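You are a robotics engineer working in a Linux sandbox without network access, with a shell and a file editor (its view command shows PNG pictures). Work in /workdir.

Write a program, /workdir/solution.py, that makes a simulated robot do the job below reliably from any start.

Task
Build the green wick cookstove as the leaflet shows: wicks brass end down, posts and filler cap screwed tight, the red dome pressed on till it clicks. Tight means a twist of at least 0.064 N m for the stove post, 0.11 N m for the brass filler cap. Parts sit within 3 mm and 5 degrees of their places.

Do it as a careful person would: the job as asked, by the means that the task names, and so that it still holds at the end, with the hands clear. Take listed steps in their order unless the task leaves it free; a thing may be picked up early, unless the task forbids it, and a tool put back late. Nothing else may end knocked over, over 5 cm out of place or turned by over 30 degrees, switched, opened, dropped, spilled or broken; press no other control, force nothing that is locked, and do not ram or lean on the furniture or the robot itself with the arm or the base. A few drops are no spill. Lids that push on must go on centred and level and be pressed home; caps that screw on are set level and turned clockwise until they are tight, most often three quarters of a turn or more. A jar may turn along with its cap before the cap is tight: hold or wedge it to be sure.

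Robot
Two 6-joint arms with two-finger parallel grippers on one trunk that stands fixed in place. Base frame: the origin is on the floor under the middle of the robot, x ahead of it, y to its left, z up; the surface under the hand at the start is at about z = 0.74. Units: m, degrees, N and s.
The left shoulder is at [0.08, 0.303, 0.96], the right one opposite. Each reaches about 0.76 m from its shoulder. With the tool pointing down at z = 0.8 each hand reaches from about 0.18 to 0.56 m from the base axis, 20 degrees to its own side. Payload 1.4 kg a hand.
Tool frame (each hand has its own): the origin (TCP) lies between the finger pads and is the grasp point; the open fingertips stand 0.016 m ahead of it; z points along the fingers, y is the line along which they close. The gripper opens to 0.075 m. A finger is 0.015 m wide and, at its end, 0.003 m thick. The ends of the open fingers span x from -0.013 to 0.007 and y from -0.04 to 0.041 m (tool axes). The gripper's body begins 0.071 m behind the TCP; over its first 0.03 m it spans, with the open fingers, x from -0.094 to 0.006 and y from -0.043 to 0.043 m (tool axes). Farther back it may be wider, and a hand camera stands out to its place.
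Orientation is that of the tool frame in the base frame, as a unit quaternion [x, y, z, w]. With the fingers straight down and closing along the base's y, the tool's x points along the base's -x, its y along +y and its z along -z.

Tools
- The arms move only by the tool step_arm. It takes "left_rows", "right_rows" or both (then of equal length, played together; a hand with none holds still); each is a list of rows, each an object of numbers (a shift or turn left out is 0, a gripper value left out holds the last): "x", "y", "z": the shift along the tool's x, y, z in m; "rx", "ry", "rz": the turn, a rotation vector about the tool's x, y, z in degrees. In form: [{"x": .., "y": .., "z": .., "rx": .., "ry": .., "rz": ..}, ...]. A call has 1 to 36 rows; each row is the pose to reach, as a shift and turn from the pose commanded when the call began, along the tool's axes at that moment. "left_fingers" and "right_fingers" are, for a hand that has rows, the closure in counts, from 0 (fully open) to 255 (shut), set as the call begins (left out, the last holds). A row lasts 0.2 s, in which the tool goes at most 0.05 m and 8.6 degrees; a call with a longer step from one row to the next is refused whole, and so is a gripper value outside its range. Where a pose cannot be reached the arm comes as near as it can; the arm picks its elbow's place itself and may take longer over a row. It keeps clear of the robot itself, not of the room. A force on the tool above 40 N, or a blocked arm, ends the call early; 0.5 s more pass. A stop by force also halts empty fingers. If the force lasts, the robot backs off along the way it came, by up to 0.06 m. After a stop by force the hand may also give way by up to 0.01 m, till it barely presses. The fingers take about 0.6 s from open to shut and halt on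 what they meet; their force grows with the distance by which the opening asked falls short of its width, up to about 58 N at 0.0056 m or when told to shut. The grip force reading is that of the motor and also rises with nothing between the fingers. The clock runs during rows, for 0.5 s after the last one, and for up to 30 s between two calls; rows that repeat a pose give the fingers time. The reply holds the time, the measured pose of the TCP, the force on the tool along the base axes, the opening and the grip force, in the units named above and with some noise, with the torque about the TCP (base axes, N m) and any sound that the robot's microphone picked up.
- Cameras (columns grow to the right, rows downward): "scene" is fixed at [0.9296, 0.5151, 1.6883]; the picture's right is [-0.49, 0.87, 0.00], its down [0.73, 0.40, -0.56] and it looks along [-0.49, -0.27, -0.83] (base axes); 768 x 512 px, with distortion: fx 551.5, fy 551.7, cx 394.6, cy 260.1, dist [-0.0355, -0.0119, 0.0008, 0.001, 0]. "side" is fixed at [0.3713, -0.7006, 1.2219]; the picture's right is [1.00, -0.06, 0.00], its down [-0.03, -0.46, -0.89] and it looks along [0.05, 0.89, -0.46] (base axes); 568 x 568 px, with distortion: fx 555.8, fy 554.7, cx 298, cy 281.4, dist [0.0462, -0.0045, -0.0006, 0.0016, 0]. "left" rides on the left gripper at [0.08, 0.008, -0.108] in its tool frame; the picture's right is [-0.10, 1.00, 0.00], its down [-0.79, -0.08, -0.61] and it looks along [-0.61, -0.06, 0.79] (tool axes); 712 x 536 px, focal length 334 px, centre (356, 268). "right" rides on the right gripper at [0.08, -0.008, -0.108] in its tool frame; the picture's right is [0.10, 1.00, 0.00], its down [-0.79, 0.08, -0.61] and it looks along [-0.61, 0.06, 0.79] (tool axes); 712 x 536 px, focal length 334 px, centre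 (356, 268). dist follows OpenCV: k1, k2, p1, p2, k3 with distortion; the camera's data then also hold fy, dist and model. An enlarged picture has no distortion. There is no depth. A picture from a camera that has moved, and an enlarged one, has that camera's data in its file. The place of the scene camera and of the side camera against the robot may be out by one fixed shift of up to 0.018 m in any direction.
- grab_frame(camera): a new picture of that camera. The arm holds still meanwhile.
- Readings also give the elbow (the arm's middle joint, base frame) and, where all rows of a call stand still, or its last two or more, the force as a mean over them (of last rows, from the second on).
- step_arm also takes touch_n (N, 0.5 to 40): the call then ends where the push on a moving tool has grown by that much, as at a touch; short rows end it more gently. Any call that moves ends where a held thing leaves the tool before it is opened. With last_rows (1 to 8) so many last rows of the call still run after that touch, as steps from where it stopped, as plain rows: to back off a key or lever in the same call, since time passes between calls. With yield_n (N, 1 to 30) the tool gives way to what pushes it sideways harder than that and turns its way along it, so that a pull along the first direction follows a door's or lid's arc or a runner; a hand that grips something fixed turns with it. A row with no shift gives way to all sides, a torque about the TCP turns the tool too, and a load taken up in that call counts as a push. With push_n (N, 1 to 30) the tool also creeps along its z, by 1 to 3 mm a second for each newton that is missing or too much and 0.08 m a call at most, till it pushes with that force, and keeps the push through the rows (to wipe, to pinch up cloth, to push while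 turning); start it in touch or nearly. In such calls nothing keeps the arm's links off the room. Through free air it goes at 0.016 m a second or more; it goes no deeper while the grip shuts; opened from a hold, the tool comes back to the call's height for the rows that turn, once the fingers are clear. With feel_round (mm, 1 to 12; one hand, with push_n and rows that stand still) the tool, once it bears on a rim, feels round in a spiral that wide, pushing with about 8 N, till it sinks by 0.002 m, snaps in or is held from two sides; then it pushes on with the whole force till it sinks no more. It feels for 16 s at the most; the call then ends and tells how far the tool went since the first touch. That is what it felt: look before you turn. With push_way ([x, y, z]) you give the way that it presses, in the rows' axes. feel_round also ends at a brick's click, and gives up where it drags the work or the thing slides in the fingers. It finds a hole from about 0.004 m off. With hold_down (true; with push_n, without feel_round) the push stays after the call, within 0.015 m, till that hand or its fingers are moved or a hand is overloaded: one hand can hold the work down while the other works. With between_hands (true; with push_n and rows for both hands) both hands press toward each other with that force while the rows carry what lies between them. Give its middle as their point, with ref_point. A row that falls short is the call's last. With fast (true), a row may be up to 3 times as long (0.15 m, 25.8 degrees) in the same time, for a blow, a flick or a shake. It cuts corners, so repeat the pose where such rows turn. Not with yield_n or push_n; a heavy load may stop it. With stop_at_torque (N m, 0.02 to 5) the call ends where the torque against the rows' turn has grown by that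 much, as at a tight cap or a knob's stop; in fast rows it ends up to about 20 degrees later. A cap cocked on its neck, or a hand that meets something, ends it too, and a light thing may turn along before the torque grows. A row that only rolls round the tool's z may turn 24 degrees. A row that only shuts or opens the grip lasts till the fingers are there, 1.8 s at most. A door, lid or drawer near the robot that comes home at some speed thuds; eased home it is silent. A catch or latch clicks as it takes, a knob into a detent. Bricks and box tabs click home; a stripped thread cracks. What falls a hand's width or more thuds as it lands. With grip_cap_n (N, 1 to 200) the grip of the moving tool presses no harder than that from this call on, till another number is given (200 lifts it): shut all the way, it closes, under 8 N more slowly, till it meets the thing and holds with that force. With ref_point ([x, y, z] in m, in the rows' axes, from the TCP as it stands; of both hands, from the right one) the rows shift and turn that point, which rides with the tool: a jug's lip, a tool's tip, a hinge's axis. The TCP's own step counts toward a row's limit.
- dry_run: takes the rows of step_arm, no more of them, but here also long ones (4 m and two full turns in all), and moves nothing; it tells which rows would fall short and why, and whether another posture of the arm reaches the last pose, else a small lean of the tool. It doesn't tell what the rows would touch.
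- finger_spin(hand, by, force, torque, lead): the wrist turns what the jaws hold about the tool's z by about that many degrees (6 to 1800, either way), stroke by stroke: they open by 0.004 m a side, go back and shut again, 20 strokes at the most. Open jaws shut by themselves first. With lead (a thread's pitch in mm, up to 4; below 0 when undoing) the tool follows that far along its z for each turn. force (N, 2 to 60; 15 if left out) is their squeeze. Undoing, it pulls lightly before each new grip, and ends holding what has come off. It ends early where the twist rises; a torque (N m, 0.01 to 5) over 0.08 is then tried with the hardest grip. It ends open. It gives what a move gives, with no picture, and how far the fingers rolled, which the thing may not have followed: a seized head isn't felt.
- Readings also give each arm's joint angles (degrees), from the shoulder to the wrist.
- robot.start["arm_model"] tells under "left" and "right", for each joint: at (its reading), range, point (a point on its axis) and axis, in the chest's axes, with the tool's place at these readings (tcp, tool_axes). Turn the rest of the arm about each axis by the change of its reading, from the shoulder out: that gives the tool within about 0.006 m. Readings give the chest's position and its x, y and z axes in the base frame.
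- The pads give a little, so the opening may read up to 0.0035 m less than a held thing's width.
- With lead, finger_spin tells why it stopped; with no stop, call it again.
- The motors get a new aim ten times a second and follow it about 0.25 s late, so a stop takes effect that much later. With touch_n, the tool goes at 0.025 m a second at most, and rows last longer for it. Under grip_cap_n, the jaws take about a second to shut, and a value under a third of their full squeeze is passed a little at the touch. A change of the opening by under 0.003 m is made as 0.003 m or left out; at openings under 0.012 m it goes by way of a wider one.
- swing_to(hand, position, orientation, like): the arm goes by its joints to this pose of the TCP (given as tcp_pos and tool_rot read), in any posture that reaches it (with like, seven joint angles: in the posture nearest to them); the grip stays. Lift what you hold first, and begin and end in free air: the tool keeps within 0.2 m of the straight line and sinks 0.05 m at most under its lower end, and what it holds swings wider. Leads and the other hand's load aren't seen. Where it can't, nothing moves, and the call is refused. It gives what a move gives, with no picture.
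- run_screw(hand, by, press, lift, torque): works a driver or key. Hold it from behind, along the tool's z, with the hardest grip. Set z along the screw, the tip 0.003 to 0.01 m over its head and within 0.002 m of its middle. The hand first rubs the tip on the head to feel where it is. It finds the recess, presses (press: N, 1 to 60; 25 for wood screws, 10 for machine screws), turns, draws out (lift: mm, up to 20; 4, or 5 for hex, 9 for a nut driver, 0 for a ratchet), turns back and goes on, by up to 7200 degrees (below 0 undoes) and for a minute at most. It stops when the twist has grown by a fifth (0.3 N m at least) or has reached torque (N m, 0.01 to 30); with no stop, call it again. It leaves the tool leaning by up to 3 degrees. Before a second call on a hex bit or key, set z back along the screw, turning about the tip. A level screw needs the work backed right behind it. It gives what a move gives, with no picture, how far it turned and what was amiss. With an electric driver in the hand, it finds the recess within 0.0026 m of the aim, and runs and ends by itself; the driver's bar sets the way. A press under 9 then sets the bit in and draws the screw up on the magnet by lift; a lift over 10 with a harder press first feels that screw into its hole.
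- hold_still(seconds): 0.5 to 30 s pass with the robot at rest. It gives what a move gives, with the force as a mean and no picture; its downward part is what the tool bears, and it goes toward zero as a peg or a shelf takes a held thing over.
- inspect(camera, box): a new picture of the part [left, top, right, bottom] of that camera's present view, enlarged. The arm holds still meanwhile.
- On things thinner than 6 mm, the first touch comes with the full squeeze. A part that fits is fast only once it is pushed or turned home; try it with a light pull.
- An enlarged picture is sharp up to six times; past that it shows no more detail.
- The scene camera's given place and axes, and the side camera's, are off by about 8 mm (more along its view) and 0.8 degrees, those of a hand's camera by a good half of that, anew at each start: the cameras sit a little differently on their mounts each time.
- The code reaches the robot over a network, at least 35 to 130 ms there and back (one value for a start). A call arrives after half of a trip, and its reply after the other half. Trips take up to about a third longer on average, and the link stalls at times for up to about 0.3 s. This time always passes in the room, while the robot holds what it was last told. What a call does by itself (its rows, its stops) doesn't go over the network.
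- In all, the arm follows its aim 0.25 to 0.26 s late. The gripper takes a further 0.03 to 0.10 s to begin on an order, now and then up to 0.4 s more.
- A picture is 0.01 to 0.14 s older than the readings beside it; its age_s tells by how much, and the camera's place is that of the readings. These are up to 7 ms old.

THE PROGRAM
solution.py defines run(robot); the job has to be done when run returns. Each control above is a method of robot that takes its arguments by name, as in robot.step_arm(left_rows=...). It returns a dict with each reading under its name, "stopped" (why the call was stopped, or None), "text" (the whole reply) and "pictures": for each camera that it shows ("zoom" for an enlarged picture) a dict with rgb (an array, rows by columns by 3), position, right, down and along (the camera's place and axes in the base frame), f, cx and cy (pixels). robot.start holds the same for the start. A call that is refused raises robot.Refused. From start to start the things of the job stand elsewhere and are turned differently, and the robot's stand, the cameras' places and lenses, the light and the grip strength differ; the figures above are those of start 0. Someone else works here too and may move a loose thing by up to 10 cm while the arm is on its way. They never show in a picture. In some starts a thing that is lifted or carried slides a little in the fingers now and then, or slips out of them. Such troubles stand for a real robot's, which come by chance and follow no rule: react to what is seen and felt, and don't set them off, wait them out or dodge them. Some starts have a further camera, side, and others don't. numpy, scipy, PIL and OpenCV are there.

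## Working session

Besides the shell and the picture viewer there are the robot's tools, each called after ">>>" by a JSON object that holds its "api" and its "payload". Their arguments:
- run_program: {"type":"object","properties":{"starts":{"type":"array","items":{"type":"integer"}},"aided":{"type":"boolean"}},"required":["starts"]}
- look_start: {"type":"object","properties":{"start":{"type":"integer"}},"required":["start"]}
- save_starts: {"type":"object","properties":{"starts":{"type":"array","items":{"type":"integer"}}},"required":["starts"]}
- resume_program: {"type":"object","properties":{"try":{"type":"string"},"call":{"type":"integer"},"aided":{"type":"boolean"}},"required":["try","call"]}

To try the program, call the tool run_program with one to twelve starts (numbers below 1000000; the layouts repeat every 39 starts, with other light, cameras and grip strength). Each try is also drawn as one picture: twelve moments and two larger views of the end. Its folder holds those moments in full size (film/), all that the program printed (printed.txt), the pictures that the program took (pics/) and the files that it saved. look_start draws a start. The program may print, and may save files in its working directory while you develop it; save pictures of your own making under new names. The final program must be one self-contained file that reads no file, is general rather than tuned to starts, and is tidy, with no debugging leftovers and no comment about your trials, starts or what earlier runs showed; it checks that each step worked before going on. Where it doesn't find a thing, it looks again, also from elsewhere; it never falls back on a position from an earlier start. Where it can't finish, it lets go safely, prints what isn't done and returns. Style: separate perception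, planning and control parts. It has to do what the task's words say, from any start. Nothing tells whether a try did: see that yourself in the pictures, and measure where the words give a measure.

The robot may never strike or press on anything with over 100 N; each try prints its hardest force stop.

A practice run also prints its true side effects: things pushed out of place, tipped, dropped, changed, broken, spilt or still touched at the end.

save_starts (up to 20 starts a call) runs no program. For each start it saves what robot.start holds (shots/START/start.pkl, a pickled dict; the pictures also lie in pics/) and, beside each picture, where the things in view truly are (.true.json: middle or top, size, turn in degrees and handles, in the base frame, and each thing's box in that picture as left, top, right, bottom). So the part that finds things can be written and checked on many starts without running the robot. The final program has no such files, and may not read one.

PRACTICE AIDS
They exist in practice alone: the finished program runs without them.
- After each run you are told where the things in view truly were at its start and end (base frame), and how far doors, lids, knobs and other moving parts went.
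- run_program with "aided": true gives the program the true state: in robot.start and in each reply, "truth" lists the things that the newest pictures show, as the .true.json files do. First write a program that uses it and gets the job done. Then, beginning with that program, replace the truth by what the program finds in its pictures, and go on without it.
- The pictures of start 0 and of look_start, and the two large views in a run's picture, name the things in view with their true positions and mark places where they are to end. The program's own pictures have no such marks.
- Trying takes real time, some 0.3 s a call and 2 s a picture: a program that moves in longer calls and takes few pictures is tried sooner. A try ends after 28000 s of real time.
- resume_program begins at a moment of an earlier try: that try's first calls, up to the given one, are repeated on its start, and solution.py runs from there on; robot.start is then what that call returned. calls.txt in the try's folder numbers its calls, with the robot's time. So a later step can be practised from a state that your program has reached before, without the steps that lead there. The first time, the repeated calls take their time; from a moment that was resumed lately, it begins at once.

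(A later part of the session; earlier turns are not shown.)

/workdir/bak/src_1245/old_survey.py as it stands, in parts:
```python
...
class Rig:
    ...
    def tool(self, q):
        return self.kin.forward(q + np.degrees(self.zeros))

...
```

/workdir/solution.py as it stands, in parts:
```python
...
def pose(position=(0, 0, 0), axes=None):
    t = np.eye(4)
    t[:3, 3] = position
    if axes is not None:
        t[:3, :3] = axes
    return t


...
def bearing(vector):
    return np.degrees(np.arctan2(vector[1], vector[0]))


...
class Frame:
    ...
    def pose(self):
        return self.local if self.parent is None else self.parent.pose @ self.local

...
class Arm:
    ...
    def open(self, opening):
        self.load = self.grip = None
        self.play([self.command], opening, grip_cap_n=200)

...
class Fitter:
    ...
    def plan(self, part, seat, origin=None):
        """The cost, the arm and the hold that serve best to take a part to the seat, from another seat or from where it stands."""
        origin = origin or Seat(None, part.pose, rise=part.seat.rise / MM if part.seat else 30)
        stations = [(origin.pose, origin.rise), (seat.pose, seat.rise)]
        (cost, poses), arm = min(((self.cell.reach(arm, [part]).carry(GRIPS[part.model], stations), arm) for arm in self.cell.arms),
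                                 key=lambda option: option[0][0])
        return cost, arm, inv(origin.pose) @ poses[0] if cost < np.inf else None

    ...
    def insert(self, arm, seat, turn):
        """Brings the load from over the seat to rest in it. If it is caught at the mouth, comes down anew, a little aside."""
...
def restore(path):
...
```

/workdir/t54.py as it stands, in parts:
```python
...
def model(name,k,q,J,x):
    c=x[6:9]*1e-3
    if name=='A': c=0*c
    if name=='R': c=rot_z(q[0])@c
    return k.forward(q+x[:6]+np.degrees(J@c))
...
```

```bash
cd /workdir; for r in 039_start4 039_start148; do echo == $r; grep -n 'CHECKPOINT\|TROUBLE\|PLAN\|STAGE\|TOW\|EXC\|RIGHTING\|MADE OUT\|dropped\|FOUND\|LAID\|DONE\|SEATED\|Trouble\|Error' runs/$r/dev.txt | cut -c1-230 | head -70; done
```

```text
== 039_start4
23:[32 46 113] STAGE flame spreader [0.52 0.39]
24:[32 46 114] PLAN flame spreader left 0.1 16 -40
51:[62 52 195] SEATED flame spreader True [0.2  0.85 0.21]
52:[62 54 197] TOW tank left [ 76. -44.] 23 [(array([0.54, 0.05]), -90), (array([0.44, 0.01]), -123)]
59:[78 60 239] FOUND AGAIN tank [448.42  18.39 740.  ] [0. 0. 1.] [451.76  12.98]
60:[78 60 239] TOWED [-7.91  5.4   0.    0.    0.    3.68] [0.45 0.02] -119
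61:CHECKPOINT arranged 78
68:LAID red dome [ 0.5  -0.32  0.76] [ 0.17 -0.96  0.22]
69:CHECKPOINT laid 92
70:[92 65 283] TROUBLE the red dome is not where it should be
71:[96 65 291] dropped red dome [(np.float64(0.49), array([ 0.51, -0.37,  0.74])), (np.float64(0.13), array([ 0.38, -0.36,  0.74]))]
72:[98 67 295] MADE OUT red dome [0.37 0.22 0.88 0.88 0.88 0.23 0.34 0.24 0.25 0.68 0.28 0.25 0.31] [0.31 0.23 0.88 0.87 0.88 0.25 0.27 0.26 0.23 0.64 0.27 0.3  0.18]
75:[101 69 304] MADE OUT red dome [0.54 0.47 0.39 0.51 0.52 0.49 0.52 0.55 0.36 0.49 0.47 0.41 0.29] [0.65 0.56 0.49 0.61 0.35 0.45 0.65 0.65 0.38 0.58 0.5  0.51 0.18]
78:[104 71 312] MADE OUT red dome [0.29 0.31 0.55 0.88 0.35 0.53 0.31 0.27 0.56 0.68 0.68 0.26 0.24] [0.4  0.27 0.38 0.86 0.21 0.51 0.41 0.19 0.44 0.57 0.57 0.28 0.24]
81:[106 71 317] FOUND AGAIN red dome [ 510.26 -380.46  750.53] [ 0.03  1.   -0.03] [ 502.12 -316.92]
83:[106 73 320] RIGHTING red dome right 4.0 [ 0.51 -0.36  0.76] lean -37 (array([ 0.38, -0.15,  0.76]), 45)
90:[128 75 373] dropped red dome [(np.float64(0.66), array([ 0.38, -0.15,  0.74])), (np.float64(0.16), array([ 0.45, -0.15,  0.74]))]
91:[130 77 377] MADE OUT red dome [0.36 0.54 0.35 0.3  0.31 0.23 0.5  0.49 0.51 0.38 0.32 0.26 0.83] [0.41 0.55 0.4  0.33 0.39 0.25 0.48 0.48 0.51 0.48 0.41 0.28 0.87]
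94:[132 77 383] FOUND AGAIN red dome [ 379.16 -146.85  739.77] [0. 0. 1.] [ 381.97 -147.53]
95:[132 78 384] PLAN red dome right 1.25 24 30
124:[165 83 445] SEATED red dome True [ 0.07 -0.21  0.18]
125:DONE red dome
132:LAID filler cap [ 0.48 -0.14  0.77] [ 0.5  -0.84  0.22]
133:CHECKPOINT laid 180
134:[180 96 499] TROUBLE the filler cap is not where it should be
135:[184 97 509] dropped filler cap [(np.float64(0.73), array([ 0.5 , -0.18,  0.74])), (np.float64(0.23), array([0.41, 0.02, 0.84])), (np.float64(0.22), array([ 0.45, -0.02,  0.84])), (np.float64(0.19), array([0.43, 0.04, 0.84])),
136:[186 99 514] MADE OUT filler cap [0.41 0.41 0.28 0.2  0.28 0.37 0.54 0.36 0.39 0.39 0.24 0.26 0.78] [0.44 0.41 0.32 0.16 0.31 0.48 0.66 0.41 0.53 0.46 0.23 0.25 0.86]
139:[188 99 521] FOUND AGAIN filler cap [ 498.2  -180.69  740.25] [ 0. -0.  1.] [ 478.71 -140.97]
141:[188 100 522] PLAN filler cap right 1.34 24 10
349:[361 124 879] TROUBLE the filler cap does not go into its place
555:[525 150 1216] TROUBLE the filler cap does not go into its place
762:[688 182 1557] TROUBLE the filler cap does not go into its place
981:[861 215 1915] TROUBLE the filler cap does not go into its place
1195:[1030 248 2292] TROUBLE the filler cap does not go into its place
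1409:[1200 280 2628] TROUBLE the filler cap does not go into its place
1410:[1201 280 2632] EXCEPTION Traceback (most recent call last):
1429:    raise Trouble(f'the {part.model.name} does not go into its place')
1430:<run_path>.Trouble: the filler cap does not go into its place
1448:[1221 282 2673] SEATED filler cap True [0.51 0.38 0.72]
1456:LAID wick [0.37 0.5  0.76] [-0.17  0.96  0.22]
1457:CHECKPOINT laid 1236
1458:[1236 284 2707] TROUBLE the wick is not where it should be
1459:[1240 285 2715] dropped wick [(np.float64(0.72), array([0.37, 0.5 , 0.74])), (np.float64(0.19), array([0.4 , 0.34, 0.78])), (np.float64(0.18), array([0.37, 0.3 , 0.78])), (np.float64(0.13), array([0.3 , 0.55, 0.74]))]
1460:[1242 285 2718] MADE OUT wick [0.83 0.52] [0.78 0.13]
1463:[1244 285 2725] FOUND AGAIN wick [373.02 500.79 744.2 ] [-0.17  0.99  0.  ] [367.86 499.5 ]
1465:[1244 287 2727] RIGHTING wick left 1.3 [0.36 0.57 0.76] lean -25 seat
1495:[1280 292 2808] SEATED wick True [ 0.43 -0.15  0.16]
1496:DONE wick
== 039_start148
23:[33 44 115] STAGE flame spreader [0.47 0.6 ]
24:[33 44 115] PLAN flame spreader left 0.12 16 -20
29:[44 45 156] TROUBLE the flame spreader slipped out of the fingers
31:[49 45 165] FOUND AGAIN flame spreader [469.05 194.83 740.  ] [0. 0. 1.] [469.14 192.64]
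32:[49 45 166] PLAN flame spreader left 0.12 16 -10
57:[76 49 220] SEATED flame spreader True [0.43 0.54 0.16]
58:[76 50 222] TOW tank left [-76. -44.] 27 [(array([0.68, 0.15]), -11), (array([0.52, 0.15]), -31)]
65:[91 54 261] FOUND AGAIN tank [525.85 158.82 740.  ] [0. 0. 1.] [528.24 156.03]
66:[91 54 261] TOWED [5.54 9.89 0.   0.   0.   1.7 ] [0.53 0.16] -29
67:CHECKPOINT arranged 91
68:[91 62 270] STAGE red dome [ 0.45 -0.08]
69:[91 63 270] PLAN red dome right 2.23 40 20
92:[125 65 339] SEATED red dome True [ 2.35 -0.16  0.36]
99:LAID red dome [ 0.46 -0.09  0.76] [-0.48  0.85  0.2 ]
100:CHECKPOINT laid 143
101:[143 66 375] TROUBLE the red dome is not where it should be
102:[147 67 384] dropped red dome [(np.float64(0.67), array([ 0.44, -0.06,  0.74]))]
103:[149 69 388] MADE OUT red dome [0.58 0.58 0.58 0.29 0.36 0.31 0.53 0.54 0.54 0.28 0.35 0.37 0.76] [0.62 0.62 0.62 0.35 0.43 0.35 0.52 0.54 0.53 0.3  0.43 0.42 0.73]
106:[151 69 394] FOUND AGAIN red dome [439.53 -56.25 740.85] [0. 0. 1.] [458.41 -89.03]
108:[151 70 395] PLAN red dome left 2.5 28 -40
200:[254 86 609] TROUBLE the red dome does not go into its place
281:[336 100 777] TROUBLE the red dome does not go into its place
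384:[441 118 982] TROUBLE the red dome does not go into its place
487:[545 134 1191] TROUBLE the red dome does not go into its place
496:[554 136 1210] TROUBLE the red dome is not where it should be
532:[581 145 1279] TROUBLE the red dome is not where it should be
533:[582 145 1284] EXCEPTION Traceback (most recent call last):
1025:LAID filler cap [ 0.46 -0.03  0.77] [-0.75  0.63  0.2 ]
1026:CHECKPOINT laid 1082
1027:[1082 235 2366] TROUBLE the filler cap is not where it should be
1028:[1086 235 2374] dropped filler cap [(np.float64(0.75), array([0.44, 0.01, 0.74])), (np.float64(0.35), array([0.39, 0.19, 0.74])), (np.float64(0.24), array([ 0.51, -0.17,  0.78]))]
1029:[1088 238 2381] MADE OUT filler cap [0.22 0.26 0.29 0.38 0.51 0.62 0.39 0.38 0.23 0.26 0.36 0.39 0.76] [0.24 0.25 0.31 0.43 0.53 0.73 0.45 0.4  0.17 0.26 0.34 0.42 0.82]
1032:[1090 238 2387] FOUND AGAIN filler cap [435.91   9.99 741.38] [0. 0. 1.] [458.35 -26.24]
1034:[1090 239 2387] PLAN filler cap left 1.58 20 -30
1241:[1261 267 2724] TROUBLE the filler cap does not go into its place
1261:[1286 269 2783] SEATED filler cap True [0.32 0.91 1.41]
1262:[1286 270 2783] PLAN filler cap right 1.13 28 40
1479:[1470 300 3160] TROUBLE the filler cap does not go into its place
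1686:[1638 327 3506] TROUBLE the filler cap does not go into its place
1903:[1821 347 3813] TROUBLE the filler cap does not go into its place
2116:[2012 368 4168] TROUBLE the filler cap does not go into its place
2335:[2192 385 4474] TROUBLE the filler cap does not go into its place
2336:[2193 385 4478] EXCEPTION Traceback (most recent call last):
2355:    raise Trouble(f'the {part.model.name} does not go into its place')
2356:<run_path>.Trouble: the filler cap does not go into its place
2375:[2215 387 4526] SEATED filler cap True [0.64 0.28 0.94]
2379:CHECKPOINT laid 2220
2380:[2220 388 4541] TROUBLE the wick block is not where it should be
2385:[2234 410 4626] FOUND AGAIN wick block [525.63 386.06 740.  ] [0. 0. 1.] [514.92 391.03]
2387:[2234 410 4626] TROUBLE no arm can take the wick to its place
2388:[2236 411 4631] TROUBLE no arm can take the wick to its place
2389:[2238 411 4633] TROUBLE no arm can take the wick to its place
2390:[2240 411 4636] TROUBLE no arm can take the wick to its place
2391:[2242 412 4638] TROUBLE no arm can take the wick to its place
2392:[2244 412 4641] TROUBLE no arm can take the wick to its place
2393:[2246 412 4643] EXCEPTION Traceback (most recent call last):
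2409:    raise Trouble(f'no arm can take the {part.model.name} to its place')
2410:<run_path>.Trouble: no arm can take the wick to its place
```

```bash
cd /workdir; sed -n 2372,2387p runs/039_start148/dev.txt | cut -c1-220; sed -n 100,125p runs/039_start148/dev.txt | cut -c1-200; sed -n 488,533p runs/039_start148/dev.txt | cut -c1-180; cat show.py | head -40
```

```text
[2211 387 4519] on thread? miss [-1.29 -0.43 -0.24  0.46  0.87] F [-2.8 -2.1  5.4] w26.4  
[2215 387 4526] obs filler cap R f1133 0.76/0.78 n129 [-0.46 -0.1   1.25 -0.93  0.04  0.  ]
[2215 387 4526] obs filler cap L f1574 0.70/0.69 n95 [-1.09  1.5   0.25 -0.04 -0.29 -0.01]
[2215 387 4526] SEATED filler cap True [0.64 0.28 0.94]
[2218 388 4537] obs wick block L f522 0.71/0.63 n153 [ 2.47  3.26  6.05 -1.51 -0.1  -0.16]
[2218 388 4537] obs wick L f522 0.52/0.03 n47 [-0.88 -0.94  0.07  0.59  0.48  0.05]
[2220 388 4541] obs wick L f779 0.32/0.05 n85 [ 1.74 -3.38  4.1  -0.75  0.21  0.13]
CHECKPOINT laid 2220
[2220 388 4541] TROUBLE the wick block is not where it should be
[2225 394 4562] search wick block 0.44 0.44 (523 383) | 0.26 0.28 (474 328) | 0.21 0.35 (483 409) | 0.21 0.33 (421 387) | 0.20 0.23 (440 409)
[2228 399 4585] search wick block 0.20 0.57 (528 387)
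[2231 404 4605] search wick block 0.21 0.38 (516 338) | 0.18 0.26 (471 323) | 0.18 0.21 (386 313) | 0.17 0.21 (517 327) | 0.16 0.42 (529 386)
[2234 410 4626] search wick block 0.27 0.72 (526 386) | 0.21 0.72 (526 387) | 0.18 0.47 (483 358) | 0.18 0.24 (442 347) | 0.18 0.68 (539 429)
[2234 410 4626] FOUND AGAIN wick block [525.63 386.06 740.  ] [0. 0. 1.] [514.92 391.03]
[2234 410 4626] truth [('green stove tank', [0.526, 0.158, 0.792], -29.0, 0)]
[2234 410 4626] TROUBLE no arm can take the wick to its place
CHECKPOINT laid 143
[143 66 375] TROUBLE the red dome is not where it should be
[147 67 384] dropped red dome [(np.float64(0.67), array([ 0.44, -0.06,  0.74]))]
[149 69 388] MADE OUT red dome [0.58 0.58 0.58 0.29 0.36 0.31 0.53 0.54 0.54 0.28 0.35 0.37 0.76] [0.62 0.62 0.62 0.35 0.43 0.35 0.52 0.54 0.53 0.3  0.43 0.42 0.73]
[149 69 388] obs red dome R f1662 0.76/0.73 n167 [-0.53  1.44  3.66 -0.03  0.04 -0.  ]
[151 69 394] obs red dome L f1657 0.67/0.57 n139 [ 1.58 -0.65  4.06 -0.09  0.06  0.08]
[151 69 394] FOUND AGAIN red dome [439.53 -56.25 740.85] [0. 0. 1.] [458.41 -89.03]
[151 69 394] truth [('green stove tank', [0.525, 0.158, 0.792], -29.0, 0)]
[151 70 395] PLAN red dome left 2.5 28 -40
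[154 70 402] obs red dome L f1672 0.71/0.66 n271 [ 1.3  -1.03  3.16  0.06 -0.01 -0.  ]
[156 70 405] obs red dome L f1672 0.58/0.45 n307 [-1.84 -1.08  1.07  0.12  0.14 -0.11]
[159 70 408] at grip w34.1 F [-0.8  1.5  0.7] T [ 0.01  0.01 -0.02] [-0.01  0.25 -0.03  0.16  0.14  0.07]  
[160 70 410] gripped w19.4 F [-1.2  1.   0.3] T [-0.02 -0.04 -0.03] [ 1.36 -0.97 -0.08 -0.25 -0.15  0.02]  
[162 71 414] obs red dome own f1662 0.54/0.54 n194 [ 1.84 -1.17  2.2   1.9  -0.63 -0.01]
[162 71 414] held [ 0.31 -0.    2.37  2.11 -0.51 -0.03]
[166 72 425] obs red dome own f718 0.56/0.58 n82 [ 1.04 -0.99 -1.22  0.89  1.14 -0.01]
[166 72 425] obs red dome R f1543 0.88/0.88 n22 [ 0.46 -0.83  1.96 -1.07 -2.07 -0.05]
[167 72 428] drop 6.8 miss [-0.51  0.27 50.29  0.47 -0.49] F [ 1.  -0.9 -1.1] w19.4  
[168 72 431] drop 29.3 miss [ 0.29 -0.99 25.09  0.09 -0.19] F [ 0.3 -0.2  0.9] w19.4  
[169 72 432] drop 13.1 miss [-1.77 -0.36 11.82 -0.22  0.33] F [ 0.2 -0.4  1. ] w19.4  
[170 72 434] drop 4.8 miss [-0.01  0.52  5.92  0.12  0.12] F [-2.2  1.5 -0.2] w19.4  
[173 73 440] obs red dome own f940 0.53/0.52 n107 [ 0.61 -0.57 -0.52  0.09  0.3   0.01]
[173 73 440] obs red dome R f1672 0.72/0.67 n28 [-5.69  1.33  3.25 -1.83 -1.52  0.22]
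[174 73 442] drop 2.4 miss [ 1.07 -2.11  6.93 -0.28  0.58] F [-0.8 -0.8 -0.6] w19.4  
[175 73 444] drop 2.4 miss [ 0.74 -0.74  4.43 -0.2   0.23] F [-2.6  1.4  1.2] w19.4  
[176 73 445] drop 2.4 miss [ 0.9  -0.47  4.24  0.06  0.21] F [-1.5  2.3  3.8] w19.4  
[549 135 1201] SLID red dome [ 0.   -0.03  0.    0.31  0.3 ]
[549 135 1201] obs red dome own f680 0.41/0.44 n77 [  5.53  -4.46  18.21  -9.27 -12.17   0.15]
[549 135 1201] obs red dome R f1213 0.55/0.64 n75 [ 6.59  7.5  -8.78 -2.    6.55  2.21]
[550 135 1205] drop 9.1 miss [-0.27  0.27 19.4   2.64  0.63] F [ 0.7 -0.7  0.7] w19.4  
[551 135 1206] drop 7.4 miss [-1.28  2.   12.9   1.19 -0.31] F [-0.5 -0.3  0.4] w19.4  
[552 135 1207] drop 5.9 miss [ 1.17  1.41  6.18  0.35 -0.04] F [ 0.5 -1.  -0.8] w19.4  
[554 136 1210] obs red dome own f982 0.09/0.13 n159 [-0.06 -5.74  2.1  -0.81 -1.13 -0.99]
[554 136 1210] obs red dome R f1672 0.27/0.35 n122 [ 3.24 -2.11  2.95 -1.72  0.27  0.21]
[554 136 1210] TROUBLE the red dome is not where it should be
[559 137 1225] obs tank L f334 0.77/0.76 n121 [ 6.88 -0.39  0.09  0.09 -1.35 -0.68]
[559 137 1225] obs tank R f882 0.83/0.85 n857 [ 1.67 -4.84 -3.85 -0.53  0.82 -0.18]
[559 138 1226] WIDE red dome 0.22
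[559 138 1226] obs red dome own f334 0.75/0.75 n35 [-2.19 -5.15 31.08  1.57 -6.89 -2.78]
[559 138 1226] obs red dome R f882 0.69/0.80 n25 [-2.84  3.5  -5.54 -1.82 -1.4   0.62]
[560 138 1231] drop 31.4 miss [-4.44  1.06 60.02 -1.44 -2.75] F [-2.2  1.2 -0.8] w19.4  
[561 138 1233] drop 30.0 miss [-0.83 -1.45 28.7  -0.57 -0.66] F [-2.2  1.4  0.7] w19.4  
[562 138 1234] drop 7.7 miss [-1.27 -1.1  21.78 -0.42 -0.44] F [ 0.  -0.3  0.8] w19.4  
[563 138 1235] drop 5.8 miss [-0.48 -0.14 15.23  0.08  0.08] F [-1.  0.  0.] w19.4  
[566 140 1242] obs tank L f925 0.68/0.68 n276 [-4.81  1.37 -0.54  0.46 -0.49  0.31]
[566 140 1242] obs tank R f1585 0.66/0.68 n547 [ 3.71  1.97 -4.34  0.04  0.8  -0.72]
[566 140 1242] obs red dome own f925 0.57/0.63 n26 [-2.23 -0.8   0.01  1.79  1.01 -0.37]
[566 140 1242] obs red dome R f1585 0.58/0.83 n42 [ 3.61 -2.81 -2.13 -4.72 -4.9  -0.1 ]
[567 140 1247] drop 2.4 miss [ 1.29 -3.35 16.34 -1.79  0.7 ] F [-3.9  0.   0.3] w19.4  
[568 140 1248] drop 2.4 miss [ 1.23 -1.01 13.95 -0.68  0.22] F [-2.2  0.6 -0.2] w19.4  
[569 140 1250] drop 2.4 miss [ 0.72 -1.1  12.62 -0.04  0.34] F [-2.9  1.   1.5] w19.4  
[570 140 1251] drop 2.4 miss [ 0.81 -0.7  12.14  0.05  0.25] F [-1.   0.   6.7] w19.4  
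[572 142 1255] obs tank L f894 0.64/0.65 n283 [ 1.03  0.06 -0.69  0.23 -0.24 -0.01]
[572 142 1255] obs tank R f1574 0.63/0.66 n572 [ 0.11  0.1  -0.25 -0.03  0.22 -0.03]
[572 142 1255] obs red dome own f894 0.00/nan n0 [0. 0. 0. 0. 0. 0.]
[572 142 1255] obs red dome R f1574 0.87/0.88 n26 [ 1.18  0.13  1.12 -0.93 -2.8  -0.  ]
[573 142 1260] drop 0.0 miss [ 1.12 -0.1  13.52 -0.73 -0.26] F [-5.2  0.5  3.5] w19.4  
[574 142 1263] drop 0.4 miss [ 1.46 -1.   12.94 -0.47 -0.13] F [-4.3  1.3  4.6] w19.4  
[574 142 1263] HOP red dome 0.8
[577 143 1269] obs tank L f334 0.74/0.74 n317 [ 3.8  -1.3   1.54  0.1  -0.38 -0.23]
[577 143 1269] obs tank R f555 0.70/0.71 n662 [-2.06  1.89  0.1   0.09  0.1   0.28]
[577 143 1270] WIDE red dome 0.67
[577 143 1270] obs red dome R f555 0.79/0.85 n15 [-3.87  7.27 -4.38  3.59  0.74  0.18]
[577 143 1270] obs red dome own f334 0.60/0.63 n33 [-0.97 -9.04  3.17  3.09  5.78 -0.44]
[578 143 1274] drop 10.4 miss [-0.13 -0.9  23.83  3.24 -0.2 ] F [ 3.9 -1.7 -0.4] w19.4  
[579 143 1275] drop 7.8 miss [-0.97 -2.   15.63  1.25 -0.1 ] F [ 3.1 -1.  -0.2] w19.4  
[581 145 1279] obs tank L f864 0.65/0.66 n290 [ 1.15 -2.2   1.15  0.25 -0.71 -0.28]
[581 145 1279] obs tank R f1570 0.15/0.16 n560 [ 0.57  1.07 -0.46 -0.2   0.26 -0.1 ]
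[581 145 1279] obs red dome own f864 0.00/nan n0 [0. 0. 0. 0. 0. 0.]
[581 145 1279] obs red dome R f1570 0.34/0.45 n34 [ 0.7  -2.73  1.53 -1.21 -0.49 -0.08]
[581 145 1279] TROUBLE the red dome is not where it should be
[582 145 1284] EXCEPTION Traceback (most recent call last):
# show.py RUN n1 n2 ... : draws the fits of the pictures of the looks that ended at these calls
from dv import *
from parts import *
import parts
M={m.name:m for m in vars(parts).values() if isinstance(m,Model)}
run=sys.argv[1]; log=pickle.load(open(run+'/log.pkl','rb')); files={}
for f in glob.glob(run+'/pics/*.json'):
    d=json.load(open(f)); files[(tuple(d['position']),tuple(d['along']),d['f'],d['cx'],d['age_s'])]=f.replace('.json','.png')
O=[]; last={}
for n,k,r,p in log:
    if p:
        d=list(p.values())[0]; last[k['camera']]=(d,files.get((tuple(d['position']),tuple(d['along']),d['f'],d['cx'],d['age_s'])))
    if n=='note' and k=='observe': O.append(dict(r,file=min(last.values(),key=lambda x:np.linalg.norm(x[0]['position']-r['camera'][:3,3]))[1]))
ims=[]
for n in sys.argv[2:]:
    A=[o for o in O if o['n']==int(n)]
    for f in sorted({o['file'] for o in A}):
        L=[o for o in A if o['file']==f]; p=Picture(loadpic(f))
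        ims.append(draw(p,[visible_edges(p,M[o['name']].solids,o['fit'],[(M[u['name']].solids,u['fit']) for u in L if u is not o],gap=5) for o in L],1))
        print(n,f,[(o['name'],round(float(o['score']),2)) for o in L])
H=max(i.shape[0] for i in ims); W=max(i.shape[1] for i in ims); ims=[np.pad(i,((0,H-i.shape[0]),(0,W-i.shape[1]),(0,0))) for i in ims]
w=min(2,len(ims)); ims+=[0*ims[0]]*(-len(ims)%w)
Image.fromarray(np.vstack([np.hstack(ims[i:i+w]) for i in range(0,len(ims),w)])).save('v/m.png')
```

```bash
cd /workdir && python show.py runs/039_start148 149 151 1088 1090 2218 2220
```

```text
149 runs/039_start148/pics/172_zoom.png [('red dome', 0.76)]
151 runs/039_start148/pics/174_zoom.png [('red dome', 0.67)]
1088 runs/039_start148/pics/1140_zoom.png [('filler cap', 0.76)]
1090 runs/039_start148/pics/1142_zoom.png [('filler cap', 0.79)]
2218 runs/039_start148/pics/2282_zoom.png [('wick block', 0.71), ('wick', 0.52)]
2220 runs/039_start148/pics/2284_zoom.png [('wick', 0.32)]
```

View /workdir/v/m.png

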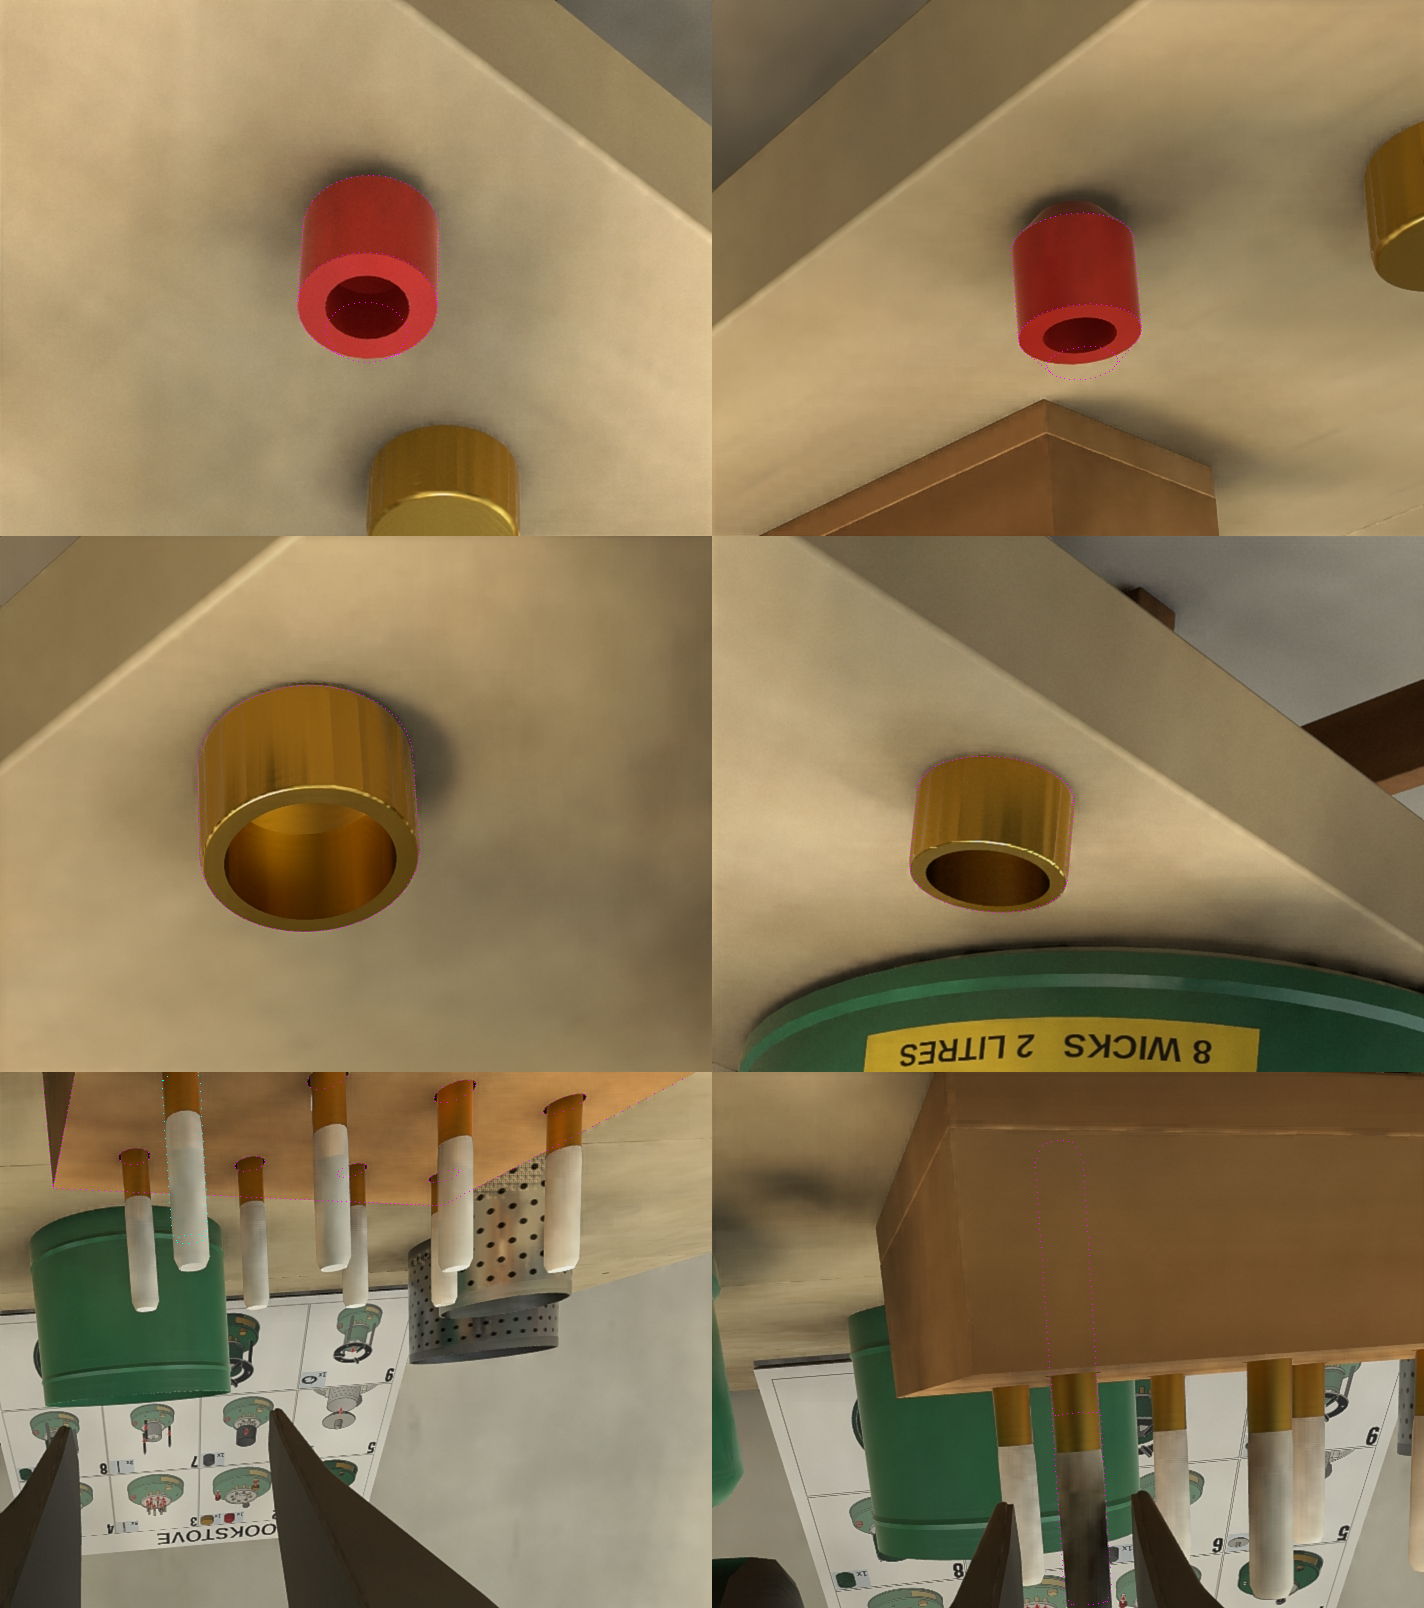

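```bash
cd /workdir && sed -n 40,122p src/shapes.py; cat > t84.py <<'E'
import os,sys; os.chdir('/tmp'); sys.path.insert(0,'/workdir')
import types,pickle,numpy as np
src=open('/workdir/runs/039_start148/solution.py').read(); S=types.ModuleType('<run_path>'); sys.modules['<run_path>']=S; exec(compile(src,'sol','exec'),S.__dict__); globals().update({k:v for k,v in S.__dict__.items() if k[0]!='_'})
job,part,seat=restore('/workdir/runs/039_start148/ck_2220.pkl'); c=job.cell
for o in c.eyes.things: print(o.model.name,(o.pose[:3,3]*1e3).round(1),o.pose[:3,2].round(3),round(bearing(o.pose[:3,0])),o.parent and type(o.parent).__name__)
print(job.fitter.plan(part,seat)[0])
for a in c.arms: print(a.tool.lasting,a.tool.passing,a.tool.shift*1e3)
E
python t84.py
```

```text
    return Edges(a + share * (b - a), unit(b - a), out, weight, step)


class Lathe:
    """A solid turned about an upright axis. The profile holds (radius, height, weight of that edge) in mm and
    runs with the solid on its left. A weight below 0 counts only where the edge is part of the outline."""

    def __init__(self, profile, step=ANY, at=(0, 0), sides=1.0, solid=True):
        profile = np.array(profile, float)
        self.rz, self.weight = profile[:, :2] * MM, profile[:, 2]
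        self.at, self.step, self.sides, self.solid = np.array([at[0], at[1], 0.0]) * MM, np.array(step, float), sides, solid
        run = np.diff(self.rz, axis=0)
        self.normal = np.c_[run[:, 1], -run[:, 0]] / np.linalg.norm(run, axis=1)[:, None]
        self.level = np.sum(self.normal * self.rz[:-1], axis=1)

    def shifted(self, shift):
        other = copy(self)
        other.at = self.at + np.asarray(shift) * MM
        return other

    def edges(self, eye, gap):
        e = eye - self.at
        found = []
        for i, ((r, z), weight) in enumerate(zip(self.rz, self.weight)):
            if weight == 0 or r == 0:
                continue
            n = int(np.clip(2 * np.pi * r / gap, 10, 160))
            a = (np.arange(n) + 0.5) * 2 * np.pi / n
            radial = np.c_[np.cos(a), np.sin(a), np.zeros(n)]
            pair = [(i - 1) % len(self.normal), i % len(self.normal)]
            facing = [self.normal[k, 0] * (radial @ e) + self.normal[k, 1] * e[2] > self.level[k] for k in pair]
            outline = facing[0] != facing[1]
            out = self.normal[pair].sum(axis=0)
            ring = Edges(self.at + r * radial + z * UP, radial[:, [1, 0, 2]] * [-1, 1, 0], out[0] * radial + out[1] * UP,
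                         abs(weight), outline[:, None] * self.step)
            found.append(ring[outline | (facing[0] & (weight > 0))])
        for k, (nr, nz) in enumerate(self.normal):
            cosine = (self.level[k] - nz * e[2]) / (nr * np.hypot(e[0], e[1]) + 1e-12)
            if self.sides and nr > 0.5 and abs(cosine) < 1:
                for a in np.arctan2(e[1], e[0]) + np.arccos(cosine) * np.array([-1, 1]):
                    radial = np.array([np.cos(a), np.sin(a), 0.0])
                    ends = [self.at + r * radial + z * UP for r, z in self.rz[k:k + 2]]
                    found.append(line_edges(*ends, nr * radial + nz * UP, self.sides, self.step, gap))
        return found

    def hides(self, eye, points):
        hidden = np.zeros(len(points), bool)
        if not self.solid:
            return hidden
        p = points - self.at
        d = eye - points
        d = d / np.linalg.norm(d, axis=1)[:, None]
        aa, bb, cc = d[:, 0] ** 2 + d[:, 1] ** 2, p[:, 0] * d[:, 0] + p[:, 1] * d[:, 1], p[:, 0] ** 2 + p[:, 1] ** 2
        near = np.flatnonzero(cc - np.minimum(bb, 0) ** 2 / (aa + 1e-12) < (self.rz[:, 0].max() + 1e-6) ** 2)
        if len(near) == 0:
            return hidden
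        aa, bb, cc, pz, dz = (v[near, None] for v in (aa, bb, cc, p[:, 2], d[:, 2]))
        nr, nz = self.normal.T
        k0, k1 = self.level - nz * pz, nz * dz
        a, b, c = nr ** 2 * aa - k1 ** 2, nr ** 2 * bb + k0 * k1, nr ** 2 * cc - k0 ** 2
        spread = np.where(nr == 0, 0.0, b * b - a * c)
        run = np.diff(self.rz, axis=0)
        for sign in (-1, 1):
            t = (-b + sign * np.sqrt(np.abs(spread))) / (a + 1e-18)
            dr, dh = np.sqrt(np.abs(aa * t * t + 2 * bb * t + cc)) - self.rz[:-1, 0], pz + t * dz - self.rz[:-1, 1]
            share = (dr * run[:, 0] + dh * run[:, 1]) / np.sum(run ** 2, axis=1)
            hit = (spread >= 0) & (t > 0.7 * MM) & (share >= 0) & (share <= 1) & (np.abs(dr * nr + dh * nz) < 1e-5)
            hidden[near] |= hit.any(axis=1)
        return hidden


class Spot(Lathe):
    """A flat round patch, such as the mouth of a hole, whose colour steps all round."""

    def __init__(self, radius, height, step, at=(0, 0), weight=1.0):
        super().__init__([(radius, height - 0.1, 0), (radius, height, weight), (0, height, 0)], step, at, 0, False)

    def edges(self, eye, gap):
        return [Edges(e.point, e.along, (e.point - self.at) * [1, 1, 0], e.weight, self.step) for e in super().edges(eye, gap)]


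class Hull:
    """A convex solid given by its corners in mm."""
tank [523.1 159.5 738.9] [0. 0. 1.] -30 None
heat shield [686.6 386.9 740. ] [0. 0. 1.] 0 None
pot ring [ 747.2 -194.8  740. ] [0. 0. 1.] 108 None
wick block [514.9 391.  739.8] [-0.  0.  1.] 79 None
wick [523.9 334.1 747.8] [-0.  0.  1.] 79 Thing
wick [531.  369.4 747.8] [-0.  0.  1.] 79 Thing
wick [538.  404.7 747.9] [-0.  0.  1.] 79 Thing
wick [545.1 440.  747.9] [-0.  0.  1.] 79 Thing
wick [482.6 342.  746.6] [-0.1  -0.02  0.99] 79 Thing
wick [491.7 377.3 747.7] [-0.  0.  1.] 79 Thing
wick [498.8 412.6 747.7] [-0.  0.  1.] 79 Thing
wick [505.9 447.9 747.7] [-0.  0.  1.] 79 Thing
post block [ 507.2 -180.9  740. ] [0. 0. 1.] 85 None
post [ 503.6 -225.6  748. ] [0. 0. 1.] 85 Thing
post [ 507.2 -180.9  748. ] [0. 0. 1.] 85 Thing
post [ 510.8 -136.2  748. ] [0. 0. 1.] 85 Thing
outer sleeve [747.  593.3 740. ] [0. 0. 1.] 0 None
inner sleeve [646.5 526.6 740. ] [0. 0. 1.] 0 None
flame spreader [473.  598.4 740.4] [ 0.01 -0.01  1.  ] 50 None
red dome [492.7 342.1 801.7] [-0.48 -0.07  0.87] 54 Tool
filler cap [427.   13.2 739.8] [0.   0.02 1.  ] 0 None
inf
[-0.96  1.29  2.14 -1.92  0.16  1.38] [-0.01  0.2   0.15  0.35  0.04 -0.16] [ 8.29 10.72 11.45]
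[ 0.66  2.35 -1.19 -1.29 -0.02 -1.28] [ 0.   -0.    0.24  0.08 -0.44  0.21] [-6.56 -3.8   8.76]
```

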